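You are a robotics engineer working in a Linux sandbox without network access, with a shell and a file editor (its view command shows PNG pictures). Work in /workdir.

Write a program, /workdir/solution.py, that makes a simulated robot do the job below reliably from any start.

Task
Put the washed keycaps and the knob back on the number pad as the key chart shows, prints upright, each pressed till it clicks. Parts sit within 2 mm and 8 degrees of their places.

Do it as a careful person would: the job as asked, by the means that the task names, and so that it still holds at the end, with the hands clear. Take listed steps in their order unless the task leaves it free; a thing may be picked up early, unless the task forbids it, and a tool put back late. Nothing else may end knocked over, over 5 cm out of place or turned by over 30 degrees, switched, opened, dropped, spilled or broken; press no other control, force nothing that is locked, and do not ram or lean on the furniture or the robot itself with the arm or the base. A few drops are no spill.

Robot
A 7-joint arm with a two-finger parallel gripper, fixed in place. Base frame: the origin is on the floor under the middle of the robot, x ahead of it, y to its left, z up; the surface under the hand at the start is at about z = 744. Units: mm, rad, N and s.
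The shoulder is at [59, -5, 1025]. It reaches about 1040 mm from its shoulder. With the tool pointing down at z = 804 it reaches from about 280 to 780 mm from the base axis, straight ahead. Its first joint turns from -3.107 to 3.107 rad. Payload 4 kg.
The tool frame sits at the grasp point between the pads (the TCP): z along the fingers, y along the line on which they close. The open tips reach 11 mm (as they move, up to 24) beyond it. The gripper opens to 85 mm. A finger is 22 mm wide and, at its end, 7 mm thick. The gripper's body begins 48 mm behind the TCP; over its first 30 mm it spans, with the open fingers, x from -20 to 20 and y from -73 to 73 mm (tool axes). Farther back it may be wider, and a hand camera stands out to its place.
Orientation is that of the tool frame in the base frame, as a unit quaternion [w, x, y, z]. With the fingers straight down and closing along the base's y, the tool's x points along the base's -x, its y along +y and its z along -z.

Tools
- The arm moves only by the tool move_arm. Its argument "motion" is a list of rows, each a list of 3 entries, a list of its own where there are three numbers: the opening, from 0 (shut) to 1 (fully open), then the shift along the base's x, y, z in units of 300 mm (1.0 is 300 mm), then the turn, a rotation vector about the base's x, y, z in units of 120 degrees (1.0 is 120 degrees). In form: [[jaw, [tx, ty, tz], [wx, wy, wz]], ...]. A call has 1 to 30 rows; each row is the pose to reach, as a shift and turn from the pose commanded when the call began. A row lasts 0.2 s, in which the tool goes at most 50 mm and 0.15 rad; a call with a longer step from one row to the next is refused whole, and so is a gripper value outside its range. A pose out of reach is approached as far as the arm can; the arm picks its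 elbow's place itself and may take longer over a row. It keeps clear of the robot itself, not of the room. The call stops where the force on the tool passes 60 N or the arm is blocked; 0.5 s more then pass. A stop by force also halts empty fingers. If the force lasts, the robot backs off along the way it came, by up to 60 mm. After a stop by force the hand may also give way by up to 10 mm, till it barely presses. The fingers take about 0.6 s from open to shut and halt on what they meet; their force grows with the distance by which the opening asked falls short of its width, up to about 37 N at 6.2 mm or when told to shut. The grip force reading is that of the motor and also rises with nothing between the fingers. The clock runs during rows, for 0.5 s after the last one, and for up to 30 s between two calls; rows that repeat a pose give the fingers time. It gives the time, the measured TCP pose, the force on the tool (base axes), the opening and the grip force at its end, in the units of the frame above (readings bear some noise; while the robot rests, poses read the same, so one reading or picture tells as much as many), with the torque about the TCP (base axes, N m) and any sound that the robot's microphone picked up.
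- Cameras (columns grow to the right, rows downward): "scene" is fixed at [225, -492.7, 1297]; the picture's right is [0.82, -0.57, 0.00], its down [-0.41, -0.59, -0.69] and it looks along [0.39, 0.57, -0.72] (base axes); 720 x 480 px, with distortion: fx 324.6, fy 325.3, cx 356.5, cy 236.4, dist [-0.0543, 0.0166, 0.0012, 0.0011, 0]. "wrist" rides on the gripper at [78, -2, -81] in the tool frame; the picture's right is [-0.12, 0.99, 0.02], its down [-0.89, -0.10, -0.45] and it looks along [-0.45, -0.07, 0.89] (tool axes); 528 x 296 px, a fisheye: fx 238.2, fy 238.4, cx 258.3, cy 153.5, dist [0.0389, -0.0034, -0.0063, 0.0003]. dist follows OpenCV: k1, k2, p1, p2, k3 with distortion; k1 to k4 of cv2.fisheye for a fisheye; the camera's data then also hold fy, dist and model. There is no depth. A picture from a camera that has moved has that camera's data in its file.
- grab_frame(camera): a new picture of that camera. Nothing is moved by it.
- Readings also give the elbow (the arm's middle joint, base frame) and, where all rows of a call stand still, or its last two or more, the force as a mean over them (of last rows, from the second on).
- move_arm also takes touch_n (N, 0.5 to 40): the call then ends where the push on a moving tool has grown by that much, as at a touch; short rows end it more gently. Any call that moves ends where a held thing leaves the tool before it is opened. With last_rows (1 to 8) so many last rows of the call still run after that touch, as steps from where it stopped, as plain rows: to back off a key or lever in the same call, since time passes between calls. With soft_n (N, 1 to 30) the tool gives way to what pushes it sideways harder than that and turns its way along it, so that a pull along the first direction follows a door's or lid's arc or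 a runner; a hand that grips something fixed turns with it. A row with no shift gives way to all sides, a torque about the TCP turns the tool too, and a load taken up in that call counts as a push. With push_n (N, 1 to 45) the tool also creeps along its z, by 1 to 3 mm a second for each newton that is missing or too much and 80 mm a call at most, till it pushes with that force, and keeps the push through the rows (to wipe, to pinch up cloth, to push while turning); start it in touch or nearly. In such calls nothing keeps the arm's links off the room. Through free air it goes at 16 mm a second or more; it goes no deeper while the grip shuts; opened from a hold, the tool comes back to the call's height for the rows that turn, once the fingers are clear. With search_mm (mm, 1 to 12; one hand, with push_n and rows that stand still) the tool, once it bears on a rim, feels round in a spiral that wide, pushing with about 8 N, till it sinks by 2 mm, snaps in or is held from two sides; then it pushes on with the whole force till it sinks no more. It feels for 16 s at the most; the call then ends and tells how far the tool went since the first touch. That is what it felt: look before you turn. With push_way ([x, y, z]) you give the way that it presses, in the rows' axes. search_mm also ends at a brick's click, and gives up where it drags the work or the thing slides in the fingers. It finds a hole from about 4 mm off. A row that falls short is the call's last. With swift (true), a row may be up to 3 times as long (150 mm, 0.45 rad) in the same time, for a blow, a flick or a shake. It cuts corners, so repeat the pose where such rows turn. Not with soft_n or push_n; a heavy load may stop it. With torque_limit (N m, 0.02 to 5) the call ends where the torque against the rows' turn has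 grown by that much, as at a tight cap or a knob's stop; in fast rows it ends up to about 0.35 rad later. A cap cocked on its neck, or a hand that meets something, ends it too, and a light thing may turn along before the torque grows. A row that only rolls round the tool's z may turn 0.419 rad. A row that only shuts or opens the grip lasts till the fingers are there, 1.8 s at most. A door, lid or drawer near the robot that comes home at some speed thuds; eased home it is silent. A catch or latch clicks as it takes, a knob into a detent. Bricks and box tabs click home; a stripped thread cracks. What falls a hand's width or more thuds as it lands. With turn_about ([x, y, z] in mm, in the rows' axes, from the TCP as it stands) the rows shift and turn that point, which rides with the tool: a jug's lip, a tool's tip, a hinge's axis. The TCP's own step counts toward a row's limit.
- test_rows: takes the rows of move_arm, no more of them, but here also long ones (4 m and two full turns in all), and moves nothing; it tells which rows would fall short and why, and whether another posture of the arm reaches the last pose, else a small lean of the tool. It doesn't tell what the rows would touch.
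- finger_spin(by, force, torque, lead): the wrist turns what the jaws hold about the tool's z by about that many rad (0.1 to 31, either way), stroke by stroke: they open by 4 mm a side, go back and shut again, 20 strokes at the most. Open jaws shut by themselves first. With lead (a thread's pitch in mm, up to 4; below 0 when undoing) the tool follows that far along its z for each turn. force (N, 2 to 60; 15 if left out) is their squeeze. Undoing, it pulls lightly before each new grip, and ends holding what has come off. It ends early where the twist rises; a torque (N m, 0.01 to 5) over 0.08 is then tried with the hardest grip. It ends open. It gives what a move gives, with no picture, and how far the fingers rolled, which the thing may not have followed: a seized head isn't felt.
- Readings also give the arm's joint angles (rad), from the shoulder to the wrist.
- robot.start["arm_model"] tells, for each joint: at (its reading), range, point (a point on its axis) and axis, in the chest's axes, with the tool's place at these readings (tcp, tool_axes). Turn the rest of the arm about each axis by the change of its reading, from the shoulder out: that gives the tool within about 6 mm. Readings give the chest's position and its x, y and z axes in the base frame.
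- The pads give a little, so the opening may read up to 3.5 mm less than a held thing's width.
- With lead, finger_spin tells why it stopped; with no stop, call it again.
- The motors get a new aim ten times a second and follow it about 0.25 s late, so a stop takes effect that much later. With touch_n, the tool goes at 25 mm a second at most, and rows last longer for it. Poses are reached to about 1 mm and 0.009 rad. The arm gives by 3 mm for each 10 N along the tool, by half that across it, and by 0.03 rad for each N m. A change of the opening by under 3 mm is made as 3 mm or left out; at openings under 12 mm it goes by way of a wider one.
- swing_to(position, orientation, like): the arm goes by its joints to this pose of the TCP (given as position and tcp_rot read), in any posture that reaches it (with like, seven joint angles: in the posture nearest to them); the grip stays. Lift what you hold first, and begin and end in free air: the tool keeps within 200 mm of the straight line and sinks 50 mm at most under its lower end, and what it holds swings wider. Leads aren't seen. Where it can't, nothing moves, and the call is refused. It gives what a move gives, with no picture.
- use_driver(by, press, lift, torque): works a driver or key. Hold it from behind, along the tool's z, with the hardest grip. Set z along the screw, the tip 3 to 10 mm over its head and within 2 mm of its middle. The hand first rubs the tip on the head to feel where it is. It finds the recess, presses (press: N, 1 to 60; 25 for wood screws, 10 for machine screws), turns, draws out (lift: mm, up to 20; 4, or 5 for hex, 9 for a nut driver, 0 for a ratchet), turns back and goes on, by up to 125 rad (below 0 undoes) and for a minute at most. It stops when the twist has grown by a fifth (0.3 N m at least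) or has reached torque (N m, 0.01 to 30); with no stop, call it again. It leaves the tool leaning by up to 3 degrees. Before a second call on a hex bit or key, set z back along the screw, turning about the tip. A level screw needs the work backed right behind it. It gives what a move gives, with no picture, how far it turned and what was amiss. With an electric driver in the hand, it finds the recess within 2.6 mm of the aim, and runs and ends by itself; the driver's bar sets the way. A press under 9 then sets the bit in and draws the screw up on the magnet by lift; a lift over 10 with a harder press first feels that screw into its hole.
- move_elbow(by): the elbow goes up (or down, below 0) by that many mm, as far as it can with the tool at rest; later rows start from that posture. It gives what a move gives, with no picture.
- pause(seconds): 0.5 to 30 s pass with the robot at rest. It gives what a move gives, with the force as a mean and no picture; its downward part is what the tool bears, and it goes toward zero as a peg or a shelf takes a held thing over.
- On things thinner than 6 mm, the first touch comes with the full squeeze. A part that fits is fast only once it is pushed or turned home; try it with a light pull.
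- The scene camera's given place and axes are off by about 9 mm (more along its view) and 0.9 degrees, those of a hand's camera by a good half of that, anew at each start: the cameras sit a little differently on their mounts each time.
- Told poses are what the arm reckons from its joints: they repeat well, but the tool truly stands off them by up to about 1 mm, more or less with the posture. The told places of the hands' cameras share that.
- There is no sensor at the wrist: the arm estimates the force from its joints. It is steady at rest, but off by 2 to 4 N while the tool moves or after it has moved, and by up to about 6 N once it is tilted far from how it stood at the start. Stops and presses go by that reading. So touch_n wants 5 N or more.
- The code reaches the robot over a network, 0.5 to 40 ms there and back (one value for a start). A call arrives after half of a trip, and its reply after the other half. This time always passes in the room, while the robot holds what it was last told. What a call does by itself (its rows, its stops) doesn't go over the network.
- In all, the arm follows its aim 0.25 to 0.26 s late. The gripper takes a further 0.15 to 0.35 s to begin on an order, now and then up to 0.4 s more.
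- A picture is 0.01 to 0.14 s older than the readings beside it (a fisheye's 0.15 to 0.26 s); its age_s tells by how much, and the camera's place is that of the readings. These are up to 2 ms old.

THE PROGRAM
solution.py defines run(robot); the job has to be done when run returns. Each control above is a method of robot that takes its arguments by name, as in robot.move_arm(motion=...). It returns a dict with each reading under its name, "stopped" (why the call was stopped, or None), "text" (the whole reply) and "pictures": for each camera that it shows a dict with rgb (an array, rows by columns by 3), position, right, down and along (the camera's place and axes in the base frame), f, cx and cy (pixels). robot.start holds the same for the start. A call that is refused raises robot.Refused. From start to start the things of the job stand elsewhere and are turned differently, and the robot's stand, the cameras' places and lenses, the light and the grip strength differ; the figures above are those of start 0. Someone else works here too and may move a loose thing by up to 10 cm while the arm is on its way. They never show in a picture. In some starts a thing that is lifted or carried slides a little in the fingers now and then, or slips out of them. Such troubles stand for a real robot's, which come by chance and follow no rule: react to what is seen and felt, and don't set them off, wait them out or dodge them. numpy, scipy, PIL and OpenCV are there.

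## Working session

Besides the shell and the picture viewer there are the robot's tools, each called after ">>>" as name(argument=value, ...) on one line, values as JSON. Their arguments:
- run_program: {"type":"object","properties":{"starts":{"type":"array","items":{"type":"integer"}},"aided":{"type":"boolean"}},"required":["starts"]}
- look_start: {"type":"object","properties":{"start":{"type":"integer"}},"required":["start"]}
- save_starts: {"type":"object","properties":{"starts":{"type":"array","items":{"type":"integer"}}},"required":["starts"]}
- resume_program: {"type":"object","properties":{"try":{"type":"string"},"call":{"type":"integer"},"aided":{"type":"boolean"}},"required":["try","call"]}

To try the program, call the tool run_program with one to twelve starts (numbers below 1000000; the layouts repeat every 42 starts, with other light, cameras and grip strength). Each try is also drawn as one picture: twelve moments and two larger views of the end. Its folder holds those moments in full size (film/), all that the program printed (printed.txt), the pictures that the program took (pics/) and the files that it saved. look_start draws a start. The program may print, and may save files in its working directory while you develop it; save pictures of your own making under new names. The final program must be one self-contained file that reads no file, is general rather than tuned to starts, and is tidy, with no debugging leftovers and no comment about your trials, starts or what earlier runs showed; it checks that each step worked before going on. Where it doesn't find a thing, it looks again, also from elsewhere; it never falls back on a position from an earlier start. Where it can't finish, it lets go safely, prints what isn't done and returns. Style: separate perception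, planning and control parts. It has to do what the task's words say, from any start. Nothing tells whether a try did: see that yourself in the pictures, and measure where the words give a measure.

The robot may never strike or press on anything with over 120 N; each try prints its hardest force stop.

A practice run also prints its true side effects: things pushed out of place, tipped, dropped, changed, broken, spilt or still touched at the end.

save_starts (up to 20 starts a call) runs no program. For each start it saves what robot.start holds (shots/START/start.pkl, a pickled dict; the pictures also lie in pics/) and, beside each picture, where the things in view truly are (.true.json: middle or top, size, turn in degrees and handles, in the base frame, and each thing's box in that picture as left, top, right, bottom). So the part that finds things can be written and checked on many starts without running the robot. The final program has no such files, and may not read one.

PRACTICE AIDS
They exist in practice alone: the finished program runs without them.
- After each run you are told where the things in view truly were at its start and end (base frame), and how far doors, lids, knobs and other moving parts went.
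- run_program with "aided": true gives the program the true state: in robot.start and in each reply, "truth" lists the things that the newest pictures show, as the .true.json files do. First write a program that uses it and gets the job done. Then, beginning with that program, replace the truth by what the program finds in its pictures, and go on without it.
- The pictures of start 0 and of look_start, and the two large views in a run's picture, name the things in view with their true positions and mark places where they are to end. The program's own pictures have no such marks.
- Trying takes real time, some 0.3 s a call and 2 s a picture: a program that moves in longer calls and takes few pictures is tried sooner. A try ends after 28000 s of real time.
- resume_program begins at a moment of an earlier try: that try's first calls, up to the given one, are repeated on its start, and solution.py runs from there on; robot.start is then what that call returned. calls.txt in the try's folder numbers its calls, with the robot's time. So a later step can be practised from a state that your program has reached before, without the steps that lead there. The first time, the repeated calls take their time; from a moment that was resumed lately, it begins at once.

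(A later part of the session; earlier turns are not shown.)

```bash
cd /workdir && sed -n 1,420p src/50_control.py
```

```text
# ======================================================================================================
# Control
# ======================================================================================================

class GiveUp(Exception):
    """The job can't go on."""


class Arm:
    """Moves the finger tips along poses and keeps track of the pose last commanded."""
    ROWS_A_CALL = 20

    def __init__(self, robot, planner):
        self.robot = robot
        self.planner = planner
        self.model = planner.model
        self.reading = robot.start
        self.aim = self.pose
        self.trust = 0.0  # the weight of the reckoned aim against the pose read after a free move
        self.asked_gap = min(self.gap, FULL_GAP)
        self.mount = np.zeros(6)
        self.clicks = 0

    @property
    def pose(self):
        return Pose.read(self.reading)

    @property
    def gap(self):
        return self.reading["finger_gap"]

    @property
    def angles(self):
        return self.reading["joint angles"]

    @property
    def side(self):
        """The sign of the wrist's roll."""
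        return np.copysign(1, self.model.roll(self.aim))

    force = property(lambda self: np.array(self.reading.get("mean force", self.reading["wrist_force"]))) #DEV
    def follow(self, poses, gap=None, rest=0, free=True):
        """Run through the poses and stand still for some rows.  False if the arm was stopped or fell short."""
        if gap is not None:
            self.asked_gap = float(np.clip(gap, 0, FULL_GAP))
        for first in range(0, len(poses), self.ROWS_A_CALL):
            batch = poses[first:first + self.ROWS_A_CALL]
            if first + self.ROWS_A_CALL >= len(poses):
                batch = batch + batch[-1:] * rest
            rows = [[self.asked_gap / FULL_GAP, ((pose.tcp - self.aim.tcp) / 300).tolist(),
                     (turn_between(self.aim.axes, pose.axes) / (120 * DEG)).tolist()] for pose in batch]
            self.reading = self.robot.move_arm(motion=rows)
            self.clicks += any(word in str(self.reading.get("heard")) for word in ("snap", "click"))
            if self.reading["stopped"] or "out of reach" in self.reading["text"]:
                log('STOPPED', self.reading["stopped"], [l for l in self.reading["text"].split('\n') if 'reach' in l], self.angles) #DEV
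                self.aim, self.trust = self.pose, 0.0
                return False
            self.aim = batch[-1]
        miss, twist = self.pose.tip - self.aim.tip, turn_between(self.aim.axes, self.pose.axes)
        if free and (np.linalg.norm(miss) < 1.5 or not self.trust):
            self.aim = self.aim.moved((1 - self.trust) * miss, (1 - self.trust) * twist)
            self.trust = min(1 / (2 - self.trust), 0.9)
        if free and np.linalg.norm(miss) >= 1.5: log('MISS', miss, self.force, self.angles) #DEV
        return True

    def glide(self, pose, step, gap=None, rest=0, free=True):
        return self.follow(self.planner.line(self.aim, pose, step), gap, rest, free)

    def set_gap(self, gap):
        self.follow([self.aim], gap, free=False)

    def by_joints(self, control, **how):
        """Run a control that chooses its own way.  False if it is refused or stopped."""
        try:
            self.reading = control(**how)
        except self.robot.Refused:
            log('REFUSED', how) #DEV
            return False
        self.aim, self.trust = self.pose, 0.0
        return not self.reading["stopped"]

    def keep_elbow_up(self):
        if abs(self.angles[2]) > 0.6:
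            old = self.angles #DEV
            self.by_joints(self.robot.move_elbow, by=200)
            log('  elbow', old, self.angles) #DEV

    def get_ready(self, bearing, roll):
        """Bring the arm into a plain posture, high over the table."""
        ready = Pose.of(at_height(self.model.shoulder + 450 * way(bearing), ROUGH_TABLE_Z + 230), bearing + roll)
        if self.aim.tip[2] < ROUGH_TABLE_Z + 150:
            self.glide(self.aim.at_height(ROUGH_TABLE_Z + 100), 15)
            self.glide(Pose(ready.tip, self.aim.axes), 33)
        x, y, z, w = Rotation.from_matrix(ready.axes).as_quat()
        if not self.by_joints(self.robot.swing_to, position=ready.tcp.tolist(), orientation=[w, x, y, z],
                              like=[bearing, 0.4, 0.0, 1.5, 0.0, 1.25, roll]):
            self.glide(ready, 33)

    def travel(self, pose, gap=None):
        """Take the empty hand to a pose, from a plain posture if the arm falls short at first."""
        for _ in range(2):
            if self.follow(self.planner.route(self.aim, pose), gap, rest=3):
                return
            self.get_ready(self.model.bearing(pose.tip), self.model.roll(pose))
        raise GiveUp("the arm can't get to the work")

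    def look(self):
        picture = self.robot.grab_frame(camera="wrist")["pictures"]["wrist"]
        return View(picture, self.mount).hide_hand(self.pose, self.gap)

    def look_at(self, target, heading, gap=None, **how):
        pose = self.planner.viewpoint(target, heading, **how)
        if pose is not None:
            self.travel(pose, gap)
        return self.look()


class Scout:
    """Moves the camera about to find the pad and the parts, and keeps the scene up to date."""
    PAD_VIEWS = (  # quarter turns of the wrist, height, lean in degrees, and the pixel at which the pad is to show
        (1.5, 63, 0, (0, 115)), (1, 58, 0, (0, 85)), (0.6, 78, 22, (0, 80)), (0, 78, 0, (145, 85)),
        (0, 58, 0, (95, 90)), (0, 58, 0, (-95, 90)), (0, 78, 0, (-145, 85)), (-0.6, 78, 22, (0, 80)),
        (-1.5, 63, 0, (0, 115)), (-1, 58, 0, (0, 85)))
    LOOKS_A_PART = 15

    def __init__(self, arm):
        self.arm = arm
        self.planner = arm.planner
        self.model = arm.model
        self.scene = arm.planner.scene
        self.pad_views = []
        self.overview = None  # the pad as it looked when all on it was last known to be in order

    @property
    def pad(self):
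        return self.scene.pad

    # ---- the pad ----

    def pad_searches(self):
        """Places to look for the pad: where the scene camera suggests it, then all round the robot."""
        robot = self.arm.robot
        yield from guess_pad_places(View(robot.start["pictures"]["scene"]))[:1]
        yield from guess_pad_places(View(robot.grab_frame(camera="scene")["pictures"]["scene"]))[:1]
        for bearing in (0, 30, 60, -30, -60, -90):
            yield from guess_pad_places(self.arm.look())[:1]
            yield at_height(self.model.shoulder + 570 * way(bearing * DEG), ROUGH_TABLE_Z)

    def locate_pad(self):
        roll = np.copysign(np.pi / 2, self.arm.angles[6])
        for place in self.pad_searches():
            bearing = self.model.bearing(place)
            distance = min(level_distance(place, self.model.shoulder), 640)
            above = self.model.shoulder + distance * way(bearing) - 20 * way(bearing + roll)
            self.arm.get_ready(bearing, roll)
            self.arm.glide(Pose.of(at_height(above, ROUGH_TABLE_Z + 120), bearing + roll), 33, FULL_GAP, rest=2)
            view = self.arm.look()
            self.scene.pad = find_pad(view, ROUGH_TABLE_Z)
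            log('rough', self.pad, self.arm.angles) #DEV
            if self.pad is not None and self.calibrate_camera(view, roll):
                return
            self.scene.pad = None
        raise GiveUp("the number pad wasn't found")

    def calibrate_camera(self, first_view, roll):
        """Look at the stems from all sides and solve for the pad and the camera's mount."""
        middle = self.pad.world(STEM_Z * UP)
        bearing = self.model.bearing(middle)
        self.pad_views = [first_view] + [
            self.arm.look_at(middle, bearing + share * roll, height=height, lean=lean * DEG, pixel=pixel)
            for share, height, lean, pixel in self.PAD_VIEWS]
        solved = calibrate(self.pad_views, self.pad)
        if solved is not None:
            self.scene.pad, self.arm.mount = solved
        return solved is not None

    def touch_mat(self, near):
        """Feel how much higher the mat is than it was seen; None if the fingers meet it far from there."""
        arm, spot = self.arm, self.planner.free_spot(near, self.scene.loose)
        pose = Pose.of(spot, self.model.bearing(spot) + arm.side * np.pi / 2)
        arm.travel(pose.moved(10 * UP), gap=0)
        for depth in (-2, 3, 7):
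            arm.glide(pose.moved(-depth * UP), 2.5, rest=2, free=False)
            if arm.pose.tip[2] > arm.aim.tip[2] + 1.5:
                break
        error = arm.pose.tip[2] + drawn_back(0) - spot[2]
        log('touch', error, arm.force) #DEV
        return error if abs(error) < 5.5 else None

    def level_by_touch(self):
        """Settle the mat's height, and with it how far along the tool the camera sits."""
        for x in (0, 90, -90):
            error = self.touch_mat(self.pad.world([x, -90, 0]))
            solved = error is not None and calibrate(self.pad_views, self.pad, self.pad.origin[2] + error)
            if solved:
                self.scene.pad, self.arm.mount = solved
                self.scene.loose = [part.moved(error * UP) for part in self.scene.loose]
                return
        raise GiveUp("the mat isn't at the height at which it was seen")

    def along_mat(self, flip=False):
        """The heading along the mat that is nearer to the hand's, or the other one."""
        return self.pad.yaw + np.pi * ((self.arm.side > 0) != flip)

    def look_over_pad(self, flip=False):
        view = self.arm.look_at(self.pad.world([0, 10, STEM_Z]), self.along_mat(flip), gap=0, height=75, pixel=(0, 82))
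        return PadView(view, self.arm.aim, self.pad)

    def review_pad(self):
        """Look at the pad as in the overview, and follow it if it has been shifted."""
        self.arm.travel(self.overview.hand, gap=0)
        now = self.overview.again(self.arm.look())
        if now is None:
            raise GiveUp("the number pad isn't where it was")
        if abs(now.pad.stems() - self.pad.stems()).max() > 1.4:
            log('SHIFTED', now.pad) #DEV
            self.scene.pad = now.pad
        return now

    def check_seated(self):
        """Look at the seated parts, from both sides if need be; one that doesn't sit right is missing again."""
        doubtful = self.scene.seated
        for flip in (False, True):
            if doubtful:
                view = self.look_over_pad(flip).view
                note('final', rough=None, pad=self.pad, mount=self.arm.mount, seated=list(self.scene.seated)) #DEV
                doubtful = [name for name in doubtful if not seen_on_seat(view, home_pose(self.pad, name))]
                if doubtful: log('DOUBT', doubtful) #DEV
        self.scene.seated = [name for name in self.scene.seated if name not in doubtful]

    # ---- the loose parts ----

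    def parts_in(self, view, middle, radius, sought=None):
        """The upright parts that a view shows on the mat.  Any other blob stands vaguely for the part sought."""
        parts = []
        for blob in find_blobs(view, self.pad, middle, radius + 40):
            if level_distance(blob.mean(0), middle) < radius:
                found = [part for part in parts_of(view, blob, self.pad) if part.name not in self.scene.seated]
                parts += found
                if sought and len(rest := unexplained(view, blob, found)) > 120:
                    parts.append(vague_part(sought, view, rest, self.pad.origin[2], self.pad.scale))
        return parts

    def survey(self, sought=None, flip=False):
        """Look over the whole mat and list the loose parts."""
        heading, near_end = self.along_mat(flip), np.copysign(1, self.pad.local(self.arm.aim.tip)[0])
        sightings = []
        for x in (280, 190, 100, 0, -100, -190, -280):
            view = self.arm.look_at(self.pad.world([near_end * x, 0, 0]), heading, FULL_GAP, height=85, pixel=(0, 88))
            parts = self.parts_in(view, view.place, 190, sought)
            sightings += [(np.linalg.norm(part.top - view.place), part) for part in parts]
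            note('survey', rough=None, pad=self.pad, mount=self.arm.mount) #DEV
        self.scene.loose = []
        self.scene.remember(*(part for _, part in sorted(sightings, key=lambda sighting: -sighting[0])))
        log('survey', len(self.scene.loose), 'lacks', [n for n in self.scene.missing if n not in [p.name for p in self.scene.loose if not p.vague]], 'vague', [self.pad.local(p.top)[:2] for p in self.scene.loose if p.vague], 'unsure', [(p.name, round(p.misfit, 2), round(p.lead, 2)) for p in self.scene.loose if not p.sure]) #DEV

    def search_pad(self, name):
        """Look for a part around the pad, and on it, by what has changed there."""
        now = self.review_pad()
        note('search', rough=None, pad=self.pad, mount=self.arm.mount, name=name, seated=list(self.scene.seated)) #DEV
        self.scene.remember(*self.parts_in(now.view, self.pad.origin, 130, name))
        changes = find_changes(self.overview, now)
        for blob in [blob for blob in changes if self.pad.beside_case(blob.mean(0)) < 5][:1]:
            self.scene.remember(vague_part(name, now.view, blob, self.scene.floor_z(blob.mean(0)), self.pad.scale))
            log('change', len(blob), self.pad.local(blob.mean(0))) #DEV

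    def suspect_misread(self, name):
        """Let the parts whose reading is in doubt, or that were read twice, stand for the one sought."""
        names = [part.name for part in self.scene.loose]
        self.scene.loose = [part if part.sure and names.count(part.name) == 1 else replace(part, name=name, vague=True)
                            for part in self.scene.loose]

    def close_views(self, rough):
        """Views of a part from straight above, and then from either side."""
        move = None if rough.vague or rough.tilt > 0.1 else self.planner.homeward_move(rough, self.arm.aim)
        heading = move.grip.pose(rough).heading if move else self.model.bearing(rough.top)
        height = rough.top[2] - self.pad.origin[2] + 15
        for pixel in ((0, 55), (-100, 75), (100, 75)):
            yield self.arm.look_at(rough.middle, heading, gap=30, height=height, pixel=pixel)

    def inspect_on_pad(self, rough):
        """Look closely at a cap that was stood on others.  None if it isn't there."""
        for view in self.close_views(rough):
            part = track_cap(view, rough, 4.5)
            note('inspect', rough=rough, pad=self.pad, mount=self.arm.mount) #DEV
            if part is not None:
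                return part
        return None

    def inspect_on_mat(self, rough):
        """Look closely at a part, from more sides while its print is in doubt or unseen.  None if it isn't there."""
        views, sightings = [], []
        for view in self.close_views(rough):
            views.append(view)
            note('inspect', rough=rough, pad=self.pad, mount=self.arm.mount, seated=list(self.scene.seated)) #DEV
            for part in self.parts_in(view, rough.middle, 45, rough.name):
                if level_distance(part.middle, rough.middle) < 14:
                    sightings.append(part)
                elif part.sure:
                    self.scene.remember(part)
            if any(part.sure for part in sightings):
                return max(sightings, key=lambda part: part.sure)
        if not sightings:
            self.scene.remember(*self.parts_in(views[0], rough.middle, 130))
            self.scene.remember(*self.parts_in(views[0], rough.middle, 45, rough.name))
            return None
        part = weigh_sightings(views, sightings, rough.name, self.pad)
        if part and part.name == rough.name == KNOB and part.axes[:2, 2] @ rough.axes[:2, 2] < -0.5:
            # On its side the knob looks the same either way round; it still points the way it was laid down.
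            part = part.resting(at_height(part.middle, self.pad.origin[2]), turn_z(np.pi) @ part.axes)
        return part

    def find(self, name):
        """Look for a part where it was last seen, then everywhere.  None if it isn't found."""
        scene = self.scene
        searches = [self.search_pad, self.survey, self.suspect_misread, partial(self.survey, flip=True)]
        for _ in range(self.LOOKS_A_PART):
            while searches and all(part.name != name for part in scene.loose):
                scene.astray = True
                searches.pop(0)(name)
            rough = min((part for part in scene.loose if part.name == name), default=None,
                        key=lambda part: 0 if part.sure else 1 + level_distance(part.top, self.pad.origin))
            if rough is None:
                break
            if scene.on_pad(rough):
                part = rough if rough.vague else self.inspect_on_pad(rough)
            else:
                part = self.inspect_on_mat(rough)
            scene.forget(rough)
            log('inspect', name, show(part), *(('moved', part.top - rough.top, round(wrap(part.yaw - rough.yaw) / DEG), 'lead', round(part.lead, 2), 'vague' * part.vague, round(part.tilt / DEG) or '') if part else (self.pad.local(rough.top),))) #DEV
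            if part is not None:
                scene.forget(part)
                scene.loose.insert(0, part)
                if part.name == name:
                    if part.sure:
                        scene.loose = [other for other in scene.loose if not (other.vague and scene.on_pad(other))]
                    return part
        return None


class Fitter:
    """Takes the parts to their stems and presses them home."""
    PRESS_FORCES = (14.0, 22.0, 29.0, 36.0, 43.0)
    MOVES_A_PART = 12

    def __init__(self, scout):
        self.scout = scout
        self.arm = scout.arm
        self.planner = scout.planner
        self.scene = scout.scene
        self.grip = None  # on the part in the fingers
        self.first_force = 0

    @property
    def pad(self):
        return self.scene.pad

    @property
    def holding(self):
        return self.grip is not None and self.grip.fits(self.arm.gap) and self.arm.gap > self.arm.asked_gap + 0.5

    def take(self, part, grip):
        """Grip a part.  False, with the hand open and lifted, if the fingers don't close on it as they should."""
        arm, pose = self.arm, grip.pose(part)
        arm.travel(pose.moved(20 * UP), grip.opening)
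        log('  take', grip.held.top, 'lean', round(np.linalg.norm(pose.lean) / DEG), 'roll', round(arm.model.roll(pose) / DEG), round(grip.cover, 2), arm.angles) #DEV
        went = arm.glide(pose, 7, rest=1)
        short = arm.pose.tip[2] - pose.tip[2]
        if went and short < (7.0 if part.vague else 1.5):
            if short > 1.5:
                arm.glide(pose.moved(short * UP), 7)
            arm.set_gap(0 if part.vague else grip.width - SQUEEZE)
            log('  gap', round(grip.width, 1), arm.gap, arm.reading['gripper_force']) #DEV
            if grip.fits(arm.gap):
                self.grip = Grip(replace(grip.held, top=arm.pose.local(part.top) * [1, 0, 1]), arm.gap, grip.cover)
                return True
            arm.set_gap(grip.opening)
        log('NOGRIP', part.name, arm.pose.tip - pose.tip) #DEV
        arm.glide(arm.aim.moved(20 * UP), 7)
        return False

    def carry(self, end):
        """Take the held part to a little over a pose.  False if it is lost on the way."""
        arm, grip = self.arm, self.grip
        over = grip.pose(end).moved((13 if end.name == KNOB else 8) * UP)
        for _ in range(2):
            arrived = arm.follow(self.planner.laden_route(arm.aim, over), rest=3)
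            if not arrived:
                arm.follow([arm.aim], rest=2)
            if not self.holding:
                log('LOST', end.name, arm.gap, self.pad.local(arm.pose.tip)) #DEV
                self.grip, self.scene.astray = None, True
                arm.glide(self.planner.raised(arm.aim), 15)
                return False
            if arrived:
                return True
        raise GiveUp("the arm can't carry a part to its place")

    def lower(self, pose, deepest=5):
        """Lower the held part to about this pose of the hand till it bears, and tell how far over the pose that is."""
        for depth in range(1, deepest + 1, 2):
            went = self.arm.glide(pose.moved(-depth * UP), 2.5, rest=2, free=False)
            over = self.arm.pose.tip[2] - pose.tip[2]
            if over + depth > 0.45 or not went:
                break
        log('  lower', depth, self.arm.pose.tip - pose.tip, self.arm.force, self.arm.gap) #DEV
        return over

    def let_go(self):
        """Take the load off a part that bears, open the fingers and draw them up."""
        arm = self.arm
        eased = arm.aim.at_height(arm.pose.tip[2] - 0.3)
        if eased.tip[2] > arm.aim.tip[2] + 0.5:
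            arm.glide(eased, 2.5, free=False)
        arm.set_gap(self.grip.opening if self.grip.held.vague else self.grip.width + RELEASE_GAP)
        self.grip = None
        arm.glide(eased.moved(14 * UP), 6)

    def onto_rest(self, end):
        """Lower the held part to where it is to wait.  False if something lies there; that is noted as doubtful."""
```

```bash
cd /workdir && sed -n 419,570p src/50_control.py; cat dev/wrap.py; cat dev/build.py; cat dev/ed.py
```

```text
    def onto_rest(self, end):
        """Lower the held part to where it is to wait.  False if something lies there; that is noted as doubtful."""
        free = self.lower(self.grip.pose(end)) < 7 or end.vague
        self.scene.remember(end if free else replace(end, misfit=1.0))
        return free

    def onto_stem(self, end):
        """Lower the held part onto its stem, feeling about if it bears on the stem's top.  False if it stays off it."""
        arm, pose = self.arm, self.grip.pose(end)
        proud = end.top[2] - home_pose(self.pad, end.name, CLICK_TRAVEL).top[2]
        deepest = 1 if proud > 1 else 5  # fingers on a cap's top edge are just over its neighbours
        for offset in ((0, 0, 0), (1.2, 0, 0), (-1.2, 0, 0), (0, 1.0, 0), (0, -1.0, 0)):
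            trial = pose.moved(pose.axes @ offset)
            if any(offset):
                arm.follow([place.at_height(arm.pose.tip[2] + 2.5) for place in (arm.aim, trial, trial)], free=False)
            over = self.lower(trial, deepest) + proud - self.grip.sunk(arm.gap)
            if -2.5 < over < 1.9 or not self.holding:
                return True
            if not 0 < over < 6:
                break
        return False

    def put_back(self, part):
        if self.carry(part):
            self.onto_rest(part)
            self.let_go()

    def transfer(self, move):
        """Make a move.  True if the part may now be on its stem, because it was put there or was lost on the way."""
        part = move.part
        if not self.take(part, move.grip):
            self.scene.missed(part, move.grip.pose(part))
            return False
        self.scene.taken(part)
        if not self.carry(move.end):
            return True
        placed = self.onto_stem(move.end) if move.seats else self.onto_rest(move.end)
        if placed:
            self.let_go()
        else:
            log('BACK', part.name) #DEV
            self.put_back(part)
        return move.seats

    def feel_top(self, pose):
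        """Rest the shut fingers lightly on what lies at about this pose, and tell how far over the pose that is."""
        self.arm.glide(pose.moved(-2.5 * UP), 3, rest=2, free=False)
        return self.arm.pose.tip[2] + drawn_back(0) - pose.tip[2]

    def square_up(self, part, touch):
        """Rest the fingers on a part and turn it straight under them; tell how far over this pose they then are."""
        askew = wrap(part.yaw - self.pad.yaw)
        first = touch.moved(twist=askew * UP) if abs(askew) > 2 * DEG else touch
        self.arm.travel(first.moved(8 * UP), gap=0)
        if first is not touch:
            log('SQUARE', part.name, round(askew / DEG, 1)) #DEV
            self.feel_top(first)
        return self.feel_top(touch)

    def press(self, part, clicks):
        """Push straight down on a part with the shut fingers, harder step by step, till there is one more click."""
        arm, name = self.arm, part.name
        touch = Pose(home_pose(self.pad, name, CLICK_TRAVEL).top, arm.aim.axes)
        over, angles = self.square_up(part, touch), arm.angles
        if not -2.1 < over < 1.2: log('HEIGHT', name, over) #DEV
        if -2.1 < over < 1.2:
            for step in range(self.first_force, len(self.PRESS_FORCES)):
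                lead = arm.model.give(angles, touch.tip, -self.PRESS_FORCES[step] * UP)
                arm.glide(touch.moved((over - 0.8) * UP).moved(*lead), 5, rest=2, free=False)
                if arm.clicks > clicks:
                    self.first_force = max(step - 1, 0)
                    break
            force, before = arm.force, over #DEV
            over = self.feel_top(touch)
            log('  press' if arm.clicks > clicks else 'NOCLICK', name, round(before, 1), self.PRESS_FORCES[step], force, 'after', over.round(1)) #DEV
        arm.glide(touch.moved(8 * UP), 8)
        return arm.clicks > clicks and over < 0.3

    def finish(self, name, clicks):
        """Press a part home if it is seen on its stem.  `clicks` is how many had been heard before it got there."""
        overview = self.scout.look_over_pad()
        note('set', rough=home_pose(self.pad, name, CLICK_TRAVEL), pad=self.pad, mount=self.arm.mount, seated=list(self.scene.seated)) #DEV
        seen = seen_on_seat(overview.view, home_pose(self.pad, name, CLICK_TRAVEL))
        if seen and self.press(seen, clicks):
            self.scout.overview = overview
            self.scene.seat(name)
        else:
            log('MISSET', name) #DEV
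            self.scene.astray = True
            self.scout.review_pad()

    def install(self, name):
        """Move a part on till it sits on its stem, and press it home.  One that has gone astray may be there too."""
        for _ in range(self.MOVES_A_PART):
            self.arm.keep_elbow_up()
            part, clicks = self.scout.find(name), self.arm.clicks
            move = part and self.planner.next_move(part, self.arm.aim)
            if move is None: log('NOMOVE' if part else 'NOTFOUND', name) #DEV
            if move is None or self.transfer(move):
                self.finish(name, clicks)
            if move is None or name in self.scene.seated:
                return
        log('TIRED', name) #DEV

    def put_down(self):
        """Stand a part that is still in the fingers on whatever lies under it."""
        if self.holding:
            hand, held = self.arm.pose, self.grip.held
            spot = hand.world(held.middle)
            self.onto_rest(held.resting(at_height(spot, self.scene.floor_z(spot)), hand.axes @ held.axes))
            self.let_go()

    def withdraw(self):
        """Leave the work with an empty hand."""
        self.put_down()
        self.arm.get_ready(self.arm.model.bearing(self.arm.aim.tip), self.arm.model.roll(self.arm.aim))

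    def work(self):
        scout = self.scout
        scout.locate_pad()
        scout.survey()
        scout.level_by_touch()
        scout.overview = scout.look_over_pad()
        for _ in range(2):
            self.scene.failed_grabs = []
            for name in self.scene.missing:
                self.install(name)
            scout.check_seated()
            if not self.scene.missing:
                break


def run(robot):
    scene = Scene()
    camera = View(robot.start["pictures"]["wrist"]).in_axes_of(Pose.read(robot.start))
    fitter = Fitter(Scout(Arm(robot, Planner(scene, ArmModel(robot.start), camera))))
    for stage in (fitter.work, fitter.withdraw):
        try:
            stage()
        except (GiveUp, robot.Refused) as trouble:
            log('GIVEUP', trouble) #DEV
            print(f"Stopped: {trouble}")
    if scene.missing:
        print("Not on the pad:", ", ".join(scene.missing))
    else:
        print("All keycaps and the knob have clicked home.")


import pickle, copy, time, traceback, dataclasses
np.set_printoptions(suppress=True, precision=1, linewidth=250)
_S = dict(t=0, n=0, pic=None, notes=[], pics=[], truth=None, lines=[])
def _plain(v): return ('DC', type(v).__name__, copy.deepcopy(v.__dict__)) if dataclasses.is_dataclass(v) else copy.deepcopy(v)
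def log(*a): _S['lines'].append(' '.join(str(x) for x in (f"[{_S['n']} {_S['t']:.0f}s p{len(_S['pics'])-1}]",) + a))
def note(tag, **k): _S['notes'].append((tag, len(_S['pics']) - 1, {a: _plain(b) for a, b in k.items()}))
def show(p):
    if p is None: return 'None'
    s = f'{p.name} m{p.misfit:.2f} i{p.ink:.2f}'
    if _S['truth']:
        t = min(_S['truth'], key=lambda t: np.linalg.norm(np.array(t['centre']) - p.middle))
        if np.linalg.norm(np.array(t['centre']) - p.middle) < 14: s += f" T{p.middle - t['centre']} {wrap(p.yaw - t['yaw'] * DEG) / DEG:.0f} {t['tilt']}"
    return s
class _Robot:
    def __init__(s, r): s.r = r; s.start = r.start; s.Refused = r.Refused; s.last = r.start
    def __getattr__(s, name):
        def f(**k):
            r = getattr(s.r, name)(**k); _S['n'] += 1
            if 'position' in r: s.last = r; _S['t'] = r['t']
            if r.get('heard') not in (None, 'snap'): log('HEARD', r['heard'])
            if name == 'grab_frame':
                _S['truth'] = r.get('truth')
                _S['pics'].append((r['pictures'][k['camera']], {a: s.last[a] for a in ('position', 'tcp_rot', 'finger_gap', 'joint angles', 't')}, r.get('truth')))
            return r
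        return f
_run = run
def run(robot):
    t0 = time.process_time()
    try: _run(_Robot(robot))
    except Exception: log('CRASH', traceback.format_exc())
    log('cpu', round(time.process_time() - t0))
    open('log.txt', 'w').write('\n'.join(_S['lines']) + '\n')
    import collections; print(dict(collections.Counter(l.split()[3] for l in _S['lines'] if l.split()[3].isupper())), *[l[-400:] for l in _S['lines'] if 'CRASH' in l])
    pickle.dump((_S['pics'], _S['notes']), open('data.pkl', 'wb'))
import sys,glob,re
def source(dev=True):
    s=''.join(open(f).read() for f in sorted(glob.glob('/workdir/src/[0-9]*.py')))
    s=s.replace('#PRINTS\n',open('/workdir/src/prints.txt').read()+'\n')
    if not dev: s=''.join(l for l in s.splitlines(True) if '#DEV' not in l)
    return s.rstrip()+'\n'
if __name__=='__main__':
    dev='final' not in sys.argv
    s=source(dev)
    if dev: s+=open('/workdir/dev/wrap.py').read()+''.join(open(f).read() for f in sys.argv[1:])
    open('/workdir/solution.py','w').write(s); compile(s,'s','exec')
def sub(f,a,b):
    s=open(f).read(); assert s.count(a)==1,(f,a,s.count(a)); open(f,'w').write(s.replace(a,b))
def between(f,a,b,new):
    s=open(f).read(); i=s.index(a); j=s.index(b,i) if b else len(s); open(f,'w').write(s[:i]+new+s[j:])
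H,V,PD,P,PL,C=['/workdir/src/'+n+'.py' for n in ('00_head','10_view','20_pad','30_parts','40_plan','50_control')]
```

```bash
cd /workdir && cat src/30_parts.py; head -c 700 src/prints.txt; cat dev/eg.py; cat dev/t25.py; cat dev/ev2.sh
```

```text
@dataclass
class Part:
    """A cap or the knob: the middle of its top and its axes (x to the print's right, y to its top, z out)."""
    name: str
    top: np.ndarray
    axes: np.ndarray
    scale: float
    misfit: float = 0.0  # the share of its pixels' variance that the model leaves unexplained
    ink: float = 0.0  # log of the factor by which the print lowers that share
    lead: float = 1.0  # log of the factor by which the next best reading is worse
    vague: bool = False  # it is only known where it lies, not how

    @property
    def sure(self):
        return not self.vague and self.lead > 0.2 and self.misfit < 0.25

    @property
    def yaw(self):
        return float(np.arctan2(self.axes[1, 0] - self.axes[0, 1], self.axes[0, 0] + self.axes[1, 1]))

    @property
    def edge_yaw(self):
        """Its yaw by the more level of its edges, however it lies."""
        level = abs(self.axes[2, :2]).argmin()
        return float(np.arctan2(self.axes[1, level], self.axes[0, level]) - level * np.pi / 2)

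    @property
    def tilt(self):
        return float(np.arccos(np.clip(self.axes[2, 2], -1, 1)))

    @property
    def height(self):
        return (KNOB_HEIGHT if self.name == KNOB else CAP_HEIGHT) * self.scale

    @property
    def middle(self):
        return self.top - self.axes[:, 2] * self.height / 2

    @property
    def side_tilt(self):
        """Its tilt when it lies on a side."""
        return np.pi / 2 + np.arctan((self.size(self.height) - self.size(0))[0] / 2 / self.height)

    def size(self, depth):
        """Its widths along its x and y at some depth under its top."""
        if self.name == KNOB:
            return np.interp(depth, [0, self.height], [KNOB_TOP, KNOB_FOOT]) * np.full(2, self.scale)
        side = np.interp(depth, [0, self.height], [CAP_TOP, CAP_FOOT])
        return (side + (np.array(KEY_CHART[self.name][2:]) - 1) * PITCH) * self.scale

    def ring(self, depth):
        """The corners of its outline at some depth under its top, counterclockwise."""
        if self.name == KNOB:
            corners = np.array([way(angle)[:2] for angle in np.arange(16) * np.pi / 8])
        else:
            corners = np.array([[1, -1], [1, 1], [-1, 1], [-1, -1]])
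        return self.top + corners * self.size(depth) / 2 @ self.axes[:, :2].T - depth * self.axes[:, 2]

    def corners(self):
        return np.vstack([self.ring(0), self.ring(self.height)])

    def faces(self):
        """The corners of its top and foot, and of its sides, counterclockwise as seen from outside."""
        top, foot = self.ring(0), self.ring(self.height)
        return np.stack([top, foot[::-1]]), np.stack([top, foot, np.roll(foot, -1, 0), np.roll(top, -1, 0)], 1)

    def distance(self, points):
        """How near these points come to it; below 0 if one is inside."""
        local = (points - self.top) @ self.axes
        half = self.size(-local[:, 2:]) / 2
        return least_distance(np.c_[abs(local[:, :2]) - half, abs(local[:, 2] + self.height / 2) - self.height / 2])

    def moved(self, shift=(0, 0, 0), twist=(0, 0, 0)):
        return replace(self, top=self.top + shift, axes=turn(twist) @ self.axes)

    def resting(self, spot, axes):
        """The same part with these axes, its middle over a spot and its lowest corner level with it."""
        part = replace(self, top=spot + axes[:, 2] * self.height / 2, axes=axes)
        return part.moved((spot[2] - part.corners()[:, 2].min()) * UP)


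def home_pose(pad, name, proud=0.0):
    """A part as it sits when it has clicked home, or that many mm over it."""
    top = pad.world([*SEATS[name], KNOB_HOME_Z if name == KNOB else CAP_HOME_Z])
    return Part(name, top + proud * UP, pad.axes, pad.scale)


@lru_cache(maxsize=None)
def print_image(name, blur_tenths):
    """A cap's print at ten pixels a mm, with the middle of the top at (100, 100) and its y along the rows."""
    image = np.zeros((804, 804), np.uint8)
    width, strokes = PRINTS[name]
    for stroke in strokes.split("|"):
        points = np.array([point.split(",") for point in stroke.split()], float)
        curve = CubicSpline(np.linspace(0, 1, len(points)), points)(np.linspace(0, 1, 60))
        cv2.polylines(image, [np.int32(np.round(curve * 40 + 401.5))], False, 255, round(width * 40))
    image = cv2.resize(image.astype(np.float32) / 255, (201, 201), interpolation=cv2.INTER_AREA)
    return cv2.GaussianBlur(image, (0, 0), blur_tenths)


class Patch:
    """The pixels around a part.  A pose is judged by how well flat faces and ink explain the steps between them."""
    BLUR = 0.75
    STEP = 3
    POWER = 1.5

    def __init__(self, view, points, margin):
        self.view = view
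        inside = view.outline(points)
        self.pixel_mm = np.linalg.norm(points.mean(0) - view.place) / view.focal[0]
        near = (cv2.distanceTransform(np.uint8(~inside), cv2.DIST_L2, 3) <= margin / self.pixel_mm) & view.clear
        whole = cv2.contourArea(cv2.convexHull(np.float32(view.project(points))))
        self.shown = (inside & view.clear).sum() / max(whole, inside.sum(), 1)
        pixels = np.argwhere(near)[:, ::-1]
        self.rays = view.rays(pixels)
        x, y = ((pixels - view.project(points.mean(0))) * self.pixel_mm / 10).T
        self.ramps = np.stack([np.ones_like(x), x, y, x * x, x * y, y * y], 1)
        index = np.where(near, np.cumsum(near).reshape(near.shape) - 1, -1)
        pairs = np.hstack([[grid[self.STEP:].ravel(), grid[:-self.STEP].ravel()] for grid in (index, index.T)])
        self.pairs = pairs[:, pairs.min(0) >= 0]
        self.steps = self._steps(100 / self.POWER * ((view.rgb[near].astype(float) + 5) / 100) ** self.POWER)

    def _steps(self, values):
        return values[self.pairs[0]] - values[self.pairs[1]]

    def _cover(self, faces):
        """How much of each pixel each face covers; nothing if it is turned away."""
        spokes = faces - self.view.place
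        normals = np.cross(np.roll(spokes, -1, 1), spokes)
        normals *= self.view.focal[0] / self.BLUR / np.linalg.norm(normals, axis=-1, keepdims=True)
        between_opposite_edges = np.maximum(sum(np.split(ndtr(normals @ self.rays.T), 2, axis=1)) - 1, 0)
        return (between_opposite_edges.prod(1) if faces.shape[1] == 4 else between_opposite_edges.min(1)).T

    def _mark(self, name, middle, part):
        rays, eye = self.rays @ part.axes, (self.view.place - middle) @ part.axes
        spots = (eye[:2] + rays[:, :2] * abs(eye[2] / np.maximum(abs(rays[:, 2:]), 0.05))) / part.scale * 10 + 100
        return ndimage.map_coordinates(print_image(name, round(self.BLUR * self.pixel_mm * 10)), spots.T[::-1], order=1)

    def layers(self, part, inked):
        ends, sides = (self._cover(faces) for faces in part.faces())
        if (self.view.place - part.top) @ part.axes[:, 2] < 0:
            ink = ends[:, 1] * (self._mark(SOCKET, part.top - part.height * part.axes[:, 2], part) if inked else 0)
        else:
            ink = ends[:, 0] * (self._mark(part.name, part.top, part) if inked and part.name != KNOB else 0)
        end = ends.sum(1, keepdims=True)
        body = end + sides.sum(1, keepdims=True)
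        return np.hstack([ink[:, None], end * self.ramps, sides, body * self.ramps[:, 1:], self.ramps[:, 1:]])

    def misses(self, part, inked=True):
        """What the layers leave unexplained when each has its best colour."""
        layers = self._steps(self.layers(part, inked))
        paints = np.linalg.solve(layers.T @ layers + 0.3 * np.eye(layers.shape[1]), layers.T @ self.steps)
        return (self.steps - layers @ paints).ravel()

    def error(self, part, inked=True):
        return float(np.mean(self.misses(part, inked) ** 2))


def fit_part(patches, part, inked=True, rounds=8):
    """Shift and turn a part on its level till it best explains the patches."""
    def misses(pose):
        return np.concatenate([patch.misses(pose, inked) for patch in patches])

    def stepped(amounts):
        return part.moved(at_height(amounts, 0), amounts[2] / 10 * UP)

    now = misses(part)
    for _ in range(rounds):
        slopes = np.stack([(misses(stepped(nudge)) - now) / 0.03 for nudge in 0.03 * np.eye(3)], 1)
        step = -np.linalg.solve(slopes.T @ slopes + np.eye(3), slopes.T @ now)
        step /= max(1.0, abs(step).max())
        tried = [(pose, misses(pose)) for pose in (stepped(step), stepped(2.5 * step))]
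        pose, then = min(tried, key=lambda option: option[1] @ option[1])
        if then @ then >= now @ now:
            break
        part, now = pose, then
        if abs(step).max() < 0.01:
            break
    contrast = sum(np.sum(patch.steps ** 2) for patch in patches)
    blank = np.concatenate([patch.misses(part, inked=False) for patch in patches])
    return replace(part, misfit=float(now @ now / contrast), ink=float(np.log(blank @ blank / (now @ now))))


GOLDEN = -0.75  # the knob is less blue than this
LEGIBLE = 0.28  # the least `ink` of a real print


def disc(width):
    return cv2.getStructuringElement(cv2.MORPH_ELLIPSE, (width, width))


def seen_from_above(view, mask, grid):
    steep = np.linalg.norm((grid - view.place)[..., :2], axis=-1) < 1.3 * (view.place[2] - grid[..., 2])
    return (view.sample(mask, grid) > 0.99) & steep


def part_sized(mask, grid):
    """The patches of a mask that may be a part or two, each as its points of the grid."""
    labels, count = ndimage.label(ndimage.binary_opening(mask, disc(7)))
    blobs = [grid[labels == label] for label in range(1, count + 1)]
    return [blob for blob in blobs if 120 < len(blob) < 1800]


def find_blobs(view, pad, middle, half):
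    """Patches whose colour stands out from the mat or table around them."""
    grid = level_grid(at_height(middle, pad.origin[2] + CAP_HEIGHT / 2), half, 1.0)
    bodies = [pad.world(box_points(box, 25)) for box in PAD_BOXES] + [home_pose(pad, name).corners() for name in SEATS]
    usable = view.clear & ~np.any([view.outline(body) for body in bodies], axis=0)
    seen = seen_from_above(view, usable, grid) & (abs(pad.inside_mat(grid)) > 7) & (pad.local(grid)[..., 1] < MAT_Y[1])
    blueness = view.sample(view.blueness(), grid)
    extremes = np.indices(seen.shape).sum(0) % 2 * 18 - 9  # they cancel in a median
    blobs = []
    for surface in (seen & (pad.inside_mat(grid) > 0), seen & (pad.inside_mat(grid) < 0)):
        ground = cv2.medianBlur(np.uint8(np.clip(np.where(surface, blueness, extremes) * 80 + 128, 0, 255)), 71) / 80 - 1.6
        blobs += part_sized(ndimage.binary_fill_holes((abs(blueness - ground) > 0.17) & surface), grid)
    return blobs


def find_changes(old, new):
    """Patches on and around the pad in which two of its views from the same place differ, the largest first."""
    grids = [shot.pad.world(key_level_grid(40, 1.0)) for shot in (old, new)]
    views = [old.view, new.view]
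    seen = np.all([seen_from_above(view, view.clear, grid) for view, grid in zip(views, grids)], axis=0)
    before, after = (np.log(view.sample(cv2.GaussianBlur(view.rgb, (0, 0), 0.8), grid) + 25)
                     for view, grid in zip(views, grids))
    after -= np.median((after - before)[seen], axis=0)
    beyond = np.maximum(after - cv2.dilate(before, disc(3)), cv2.erode(before, disc(3)) - after)
    vanished = np.maximum(before - cv2.dilate(after, disc(3)), cv2.erode(after, disc(3)) - before)
    changed = (np.maximum(beyond, vanished).max(-1) > 0.13) & seen
    changed = ndimage.binary_fill_holes(ndimage.binary_closing(changed, disc(9)))
    return sorted(part_sized(changed, grids[1]), key=len, reverse=True)


def long_way(blob):
    """A blob's variance along its longest direction, and that direction's angle."""
    spread, directions = np.linalg.eigh(np.cov(blob[:, :2].T))
    return spread[1], np.arctan2(directions[1, 1], directions[0, 1])


def vague_part(name, view, blob, floor_z, scale):
    """A part that stands for a blob, turned as the blob's edges run."""
    down, across = np.gradient(ndimage.gaussian_filter(view.sample(view.rgb.mean(-1), level_grid(blob.mean(0), 11, 0.5)), 1))
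    slopes = across + 1j * down
    yaw = np.angle(np.sum(slopes ** 4 / (abs(slopes) ** 2 + 1))) / 4
    part = Part(name, blob.mean(0), np.eye(3), scale, vague=True)
    if np.ptp(part.size(0)) > 1:
        yaw = long_way(blob)[1] + part.size(0).argmax() * np.pi / 2
    middle = view.on_level(view.project(blob.mean(0)), floor_z + part.height / 2)
    return part.resting(at_height(middle, floor_z), turn_z(yaw))


def best_fit(patches, parts, **how):
    return min((fit_part(patches, part, **how) for part in parts), key=lambda fit: fit.misfit)


def read_print(patch, shapes):
    """Try each print each way round on the fitted shapes, and return the best reading."""
    readings = []
    for shape, name, quarter in product(shapes, KEY_CHART, range(4)):
        part = replace(shape, name=name, axes=shape.axes @ turn_z(quarter * np.pi / 2))
        if np.allclose(np.roll(part.size(0), quarter), shape.size(0)):
            readings.append(part)
    fits = [fit_part([patch], part, rounds=4) for part in sorted(readings, key=patch.error)[:6]]
    best, second = sorted(fits, key=lambda fit: fit.misfit)[:2]
    return replace(best, lead=float(np.log(second.misfit / best.misfit)))


def golden_share(view, points):
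    """How much of the outline of these points has the knob's colour."""
    mask = view.outline(points)
    return np.sum(view.blueness()[mask] < GOLDEN) / max(mask.sum(), 1)


def identify(view, blob, pad):
    """The upright part that explains a blob on the mat; None if none does or the view cuts it off."""
    def shape(name, yaws):
        parts = [home_pose(pad, name).resting(at_height(blob.mean(0), pad.origin[2]), turn_z(yaw)) for yaw in yaws]
        return best_fit([patch], parts, inked=False)

    patch = Patch(view, blob, 3.0)
    spread, direction = long_way(blob)
    if spread < 75 and golden_share(view, blob) > 0.3:
        part = shape(KNOB, [0])
    else:
        shapes = [shape("5", np.array([0, 30, 60]) * DEG)] if spread < 75 else []
        part = read_print(patch, shapes + ([shape("0", [direction])] if spread > 50 else []))
    overturned = part.resting(at_height(part.top, pad.origin[2]), part.axes @ FINGERS_DOWN)
    overturned = fit_part([patch], overturned, rounds=4)
    upright = overturned.ink < LEGIBLE or overturned.misfit > part.misfit
    likely = part.misfit < 0.5 and (part.name == KNOB or part.ink > LEGIBLE)
    return part if upright and likely and Patch(view, part.corners(), 0).shown > 0.93 else None


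def parts_of(view, blob, pad):
    """The upright parts in a blob: one, or one at either end if two lie side by side."""
    parts = [identify(view, blob, pad)]
    if parts[0] is None:
        blob = blob[np.argsort(blob @ way(long_way(blob)[1]))]
        ends = [end[:area] for area in (300, 620) for end in (blob, blob[::-1]) if len(blob) > area + 200]
        parts = [identify(view, end, pad) for end in ends]
    return sorted((part for part in parts if part is not None), key=lambda part: -part.misfit)


def unexplained(view, blob, parts):
    """The points of a blob that these parts don't cover."""
    for part in parts:
        covered = ndimage.binary_dilation(view.outline(part.corners()), iterations=3)
        blob = blob[view.sample(covered, blob[None])[0] < 0.5] if len(blob) else blob
    return blob


def resting_pose(patches, rough, pad):
    """How a part lies on the mat, on whichever face."""
    spot = at_height(rough.middle, pad.origin[2])
    leans = [(0, 0, 0), (np.pi, 0, 0), (rough.side_tilt, 0, 0), (0, rough.side_tilt, 0)]
    fits = [replace(rough, vague=False).resting(spot, turn_z(yaw * DEG) @ rough.axes @ turn(lean))
            for lean in leans for yaw in range(0, 360, 30)]
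    fits = sorted((fit_part(patches[:1], fit, rounds=5) for fit in fits), key=lambda fit: fit.misfit)
    part = best_fit(patches, fits[:16])
    if part.name == KNOB and part.tilt > 3 and part.ink < LEGIBLE:
        part = fit_part(patches, part.resting(at_height(part.top, spot[2]), np.eye(3)))
    return part


def weigh_sightings(views, sightings, sought, pad):
    """What doubtful sightings at one place are, by all views: the upright part that was read there, or the part
    sought on some face.  The result is vague if neither fits well, and None if nothing does."""
    rough = replace(sightings[0], name=sought, vague=True)
    rough = rough.resting(at_height(rough.top, pad.origin[2]), rough.axes)
    patches = [Patch(view, np.vstack([rough.corners(), sightings[0].corners()]), 6.0) for view in views]
    patches = [patch for patch in patches if patch.shown > 0.9]
    if not patches:
        return None
    part = best_fit(patches, [resting_pose(patches, rough, pad)] + [part for part in sightings if not part.vague])
    log('resting', show(part), round(part.tilt / DEG), pad.local(rough.top)) #DEV
    return part if part.misfit < 0.4 else rough if part.misfit < 0.8 else None


def track_cap(view, cap, within):
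    """Fit the top of a cap that lies within some mm of a known pose; None if the view doesn't show it there."""
    patch = Patch(view, cap.ring(0), within + 0.7)
    if patch.shown < 0.8:
        return None
    shifts = level_grid(np.zeros(3), within, 0.75).reshape(-1, 3)
    cap = min((cap.moved(shift) for shift in shifts), key=patch.error)
    for _ in range(2):
        cap = fit_part([Patch(view, cap.ring(0), 0.7)], cap)
    return cap if cap.misfit < 0.3 and cap.ink > LEGIBLE else None


def seen_on_seat(view, seat):
    """The part as a view shows it on its seat; None unless it is there with its print upright."""
    if seat.name == KNOB:
        log('  set knob', round(golden_share(view, seat.ring(0)), 2)) #DEV
        return seat if golden_share(view, seat.ring(0)) > 0.6 else None
    seen = track_cap(view, seat, 1.5)
    log('  set', show(seen), *(((seen.top - seat.top)[:2], round(wrap(seen.yaw - seat.yaw) / DEG, 1)) if seen else ())) #DEV
    if seen is None or level_distance(seen.top, seat.top) > 3 or abs(wrap(seen.yaw - seat.yaw)) > 8 * DEG:
        return None
    return seen


# Each print as pen strokes on the cap's top: the pen's width, and curves through points x,y.
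PRINTS = {
    "Num": (0.8, "-5.7,-1.6 -5.7,1.7|-5.4,1.8 -3.4,-1.5|-3,-1.6 -3,1.7|-1.5,0.8 -1.6,-0.9 -1,-1.5 0.4,-1.2|"
                 "0.4,0.9 0.6,-1.4|2,0.7 2.1,-1.5|2.1,0.4 3.1,0.8 3.7,0.1 3.8,-1.6|3.8,0.3 5.1,0.8 5.6,0.2 5.6,-1.6"),
    "/": (1.3, "0.7,4.4 -0.9,-3.8"),
    "x": (1.4, "-2.6,3.5 2.5,-1.6|-2.6,-1.7 2.6,3.5"),
    "-": (1.3, "-3.1,1.9 3,1.9"),
    "+": (1.4, "-3,0.9 2.9,0.9|-0.1,3.9 0,-2.1"),
    "Enter": (0.9, "-5.7,-1.3 -5.8,1.3|-5.8,1.3 -4,1.5|-5.9,0 -4,0|-5.7,-1.3 -3.8,-1.4|-2.5,0.6 -2.4,-1.4|"
                   "-2.4,0.1 -1.3,0.6 -0.8,0.2 -0.8,-1.4|0.8,1.2 0.6,-0.7 1.1,-1.4|import re,glob,sys,numpy as np
rows=[]
for d in [d for r in sys.argv[1:] for d in sorted(glob.glob(f'runs/{int(r):03d}_*'))]:
    L=open(d+'/log.txt').read().split('\n')
    pr=[(float(m.group(1)),float(m.group(2))) for l in L if (m:=re.search(r'press \S+ (\S+) .* after (\S+)',l))]
    sc=[float(re.search(r'\] (\S+) (\S+) \[',l.split('calib')[1]).group(2)) for l in L if 'calib' in l][-1]
    eg=[]
    for i,l in enumerate(L):
        if re.search(r'take \[ *0\. +0\. +-[23]\.\d\] lean 0',l) and 'gap' in L[i+1]:
            w,g,f=map(float,L[i+1].split()[-3:]); lo=next((x for x in L[i+2:i+5] if 'lower' in x or 'LOST' in x or 'NOGRIP' in x),'')
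            z=re.search(r'lower \S+ \[(.*?)\]',lo)
            eg.append(f"{g-w:.1f}/{z.group(1).split()[2] if z else lo.split()[3] if lo else ''}")
    rows.append((np.mean(pr,0)[1],f"{d[6:]} sc {sc:.2f} before {np.mean(pr,0)[0]:.2f} after {np.mean(pr,0)[1]:.2f}±{np.std(pr,0)[1]:.2f} "+' '.join(eg)))
for _,r in sorted(rows): print(r)
exec(open('/workdir/dev/off.py').read())
def log(*a): pass
rng=np.random.default_rng(int(sys.argv[1]))
for run in sys.argv[2:]:
    pics,notes=load(run); s=int(run.split(':')[1])
    st=pickle.load(open(f'shots/{s%42}/start.pkl','rb'))
    ins=[x for x in notes if x[0]=='inspect']; first={}
    for t,i,n in ins: first.setdefault(n['rough'].name,n['rough'])
    pad=ins[0][2]['pad']
    for k in range(12):
        j=rng.integers(0,18); name=ORDER[j]
        sc=Scene(); sc.pad=pad; sc.seated=ORDER[:j]; sc.loose=[first[n] for n in ORDER[j+1:] if n in first]; sc.astray=True
        pl=Planner(sc,ArmModel(st),None); h=home_pose(pad,name)
        lean=[(0,0,0),(np.pi,0,0),(h.side_tilt,0,0) if name=='0' else (0,h.side_tilt,0)][k%3]
        while True:
            loc=np.array([rng.uniform(-95,95),rng.uniform(-85,115),0])
            p=h.resting(pad.world(loc),turn_z(rng.uniform(0,7))@turn(lean))
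            if min(box_distance(pad.local(np.vstack([p.corners(),p.middle])),b) for b in PAD_BOXES)>0 and all(o.distance(p.corners())>3 for o in sc.loose): break
        sc.loose.insert(0,p); t0=time.time()
        m=pl.next_move(p,pose_of(pics[ins[0][1]][1]))
        print(run,name,'tilt',round(p.tilt/DEG),'gap %.0f'%min(box_distance(pad.local(p.corners()),b) for b in PAD_BOXES),'yaw',round(wrap(p.edge_yaw-pad.yaw,np.pi/2)/DEG),'->',m and ('FREE' if m.part.vague else 'seat' if m.seats else 'handy',round(m.end.tilt/DEG),round(float(m.grip.cover),2),round(wrap(m.part.edge_yaw-p.edge_yaw,np.pi)/DEG)),'%.1fs'%(time.time()-t0))
#!/bin/bash
# per-part story of parts that had an upper-case event, compact
python3 - "$@" <<'P'
import sys,glob,re
for a in sys.argv[1:]:
    a,*names=a.split('=');r,s=(a.split(':')+['*'])[:2]
    for d in sorted(glob.glob(f'/workdir/runs/{int(r):03d}_start{s}')):
        cur=None;bl={}
        for l in open(d+'/log.txt'):
            m=re.search(r'\] inspect (\S+) ',l)
            if m: cur=m.group(1)
            bl.setdefault(cur,[]).append(l.rstrip())
        for n,ls in bl.items():
            if names and n not in names[0].split(','): continue
            ev=[l for l in ls if re.search(r'\] [A-Z]{4}',l)]
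            if not ev: continue
            if not names:
                print(d.split('/')[-1],n,'ok' if any('  press' in l for l in ls[-2:]) else 'FAIL','takes',sum('  take' in l for l in ls),' '.join(l.split()[3] for l in ev)); continue
            for l in ls:
                if re.search(r'\]   (lower)',l): continue
                l=re.sub(r'^\[\d+ \d+s ','[',l)
                if '  take' in l: l=l[:l.rindex('[')]
                print(l[:135])
P
```

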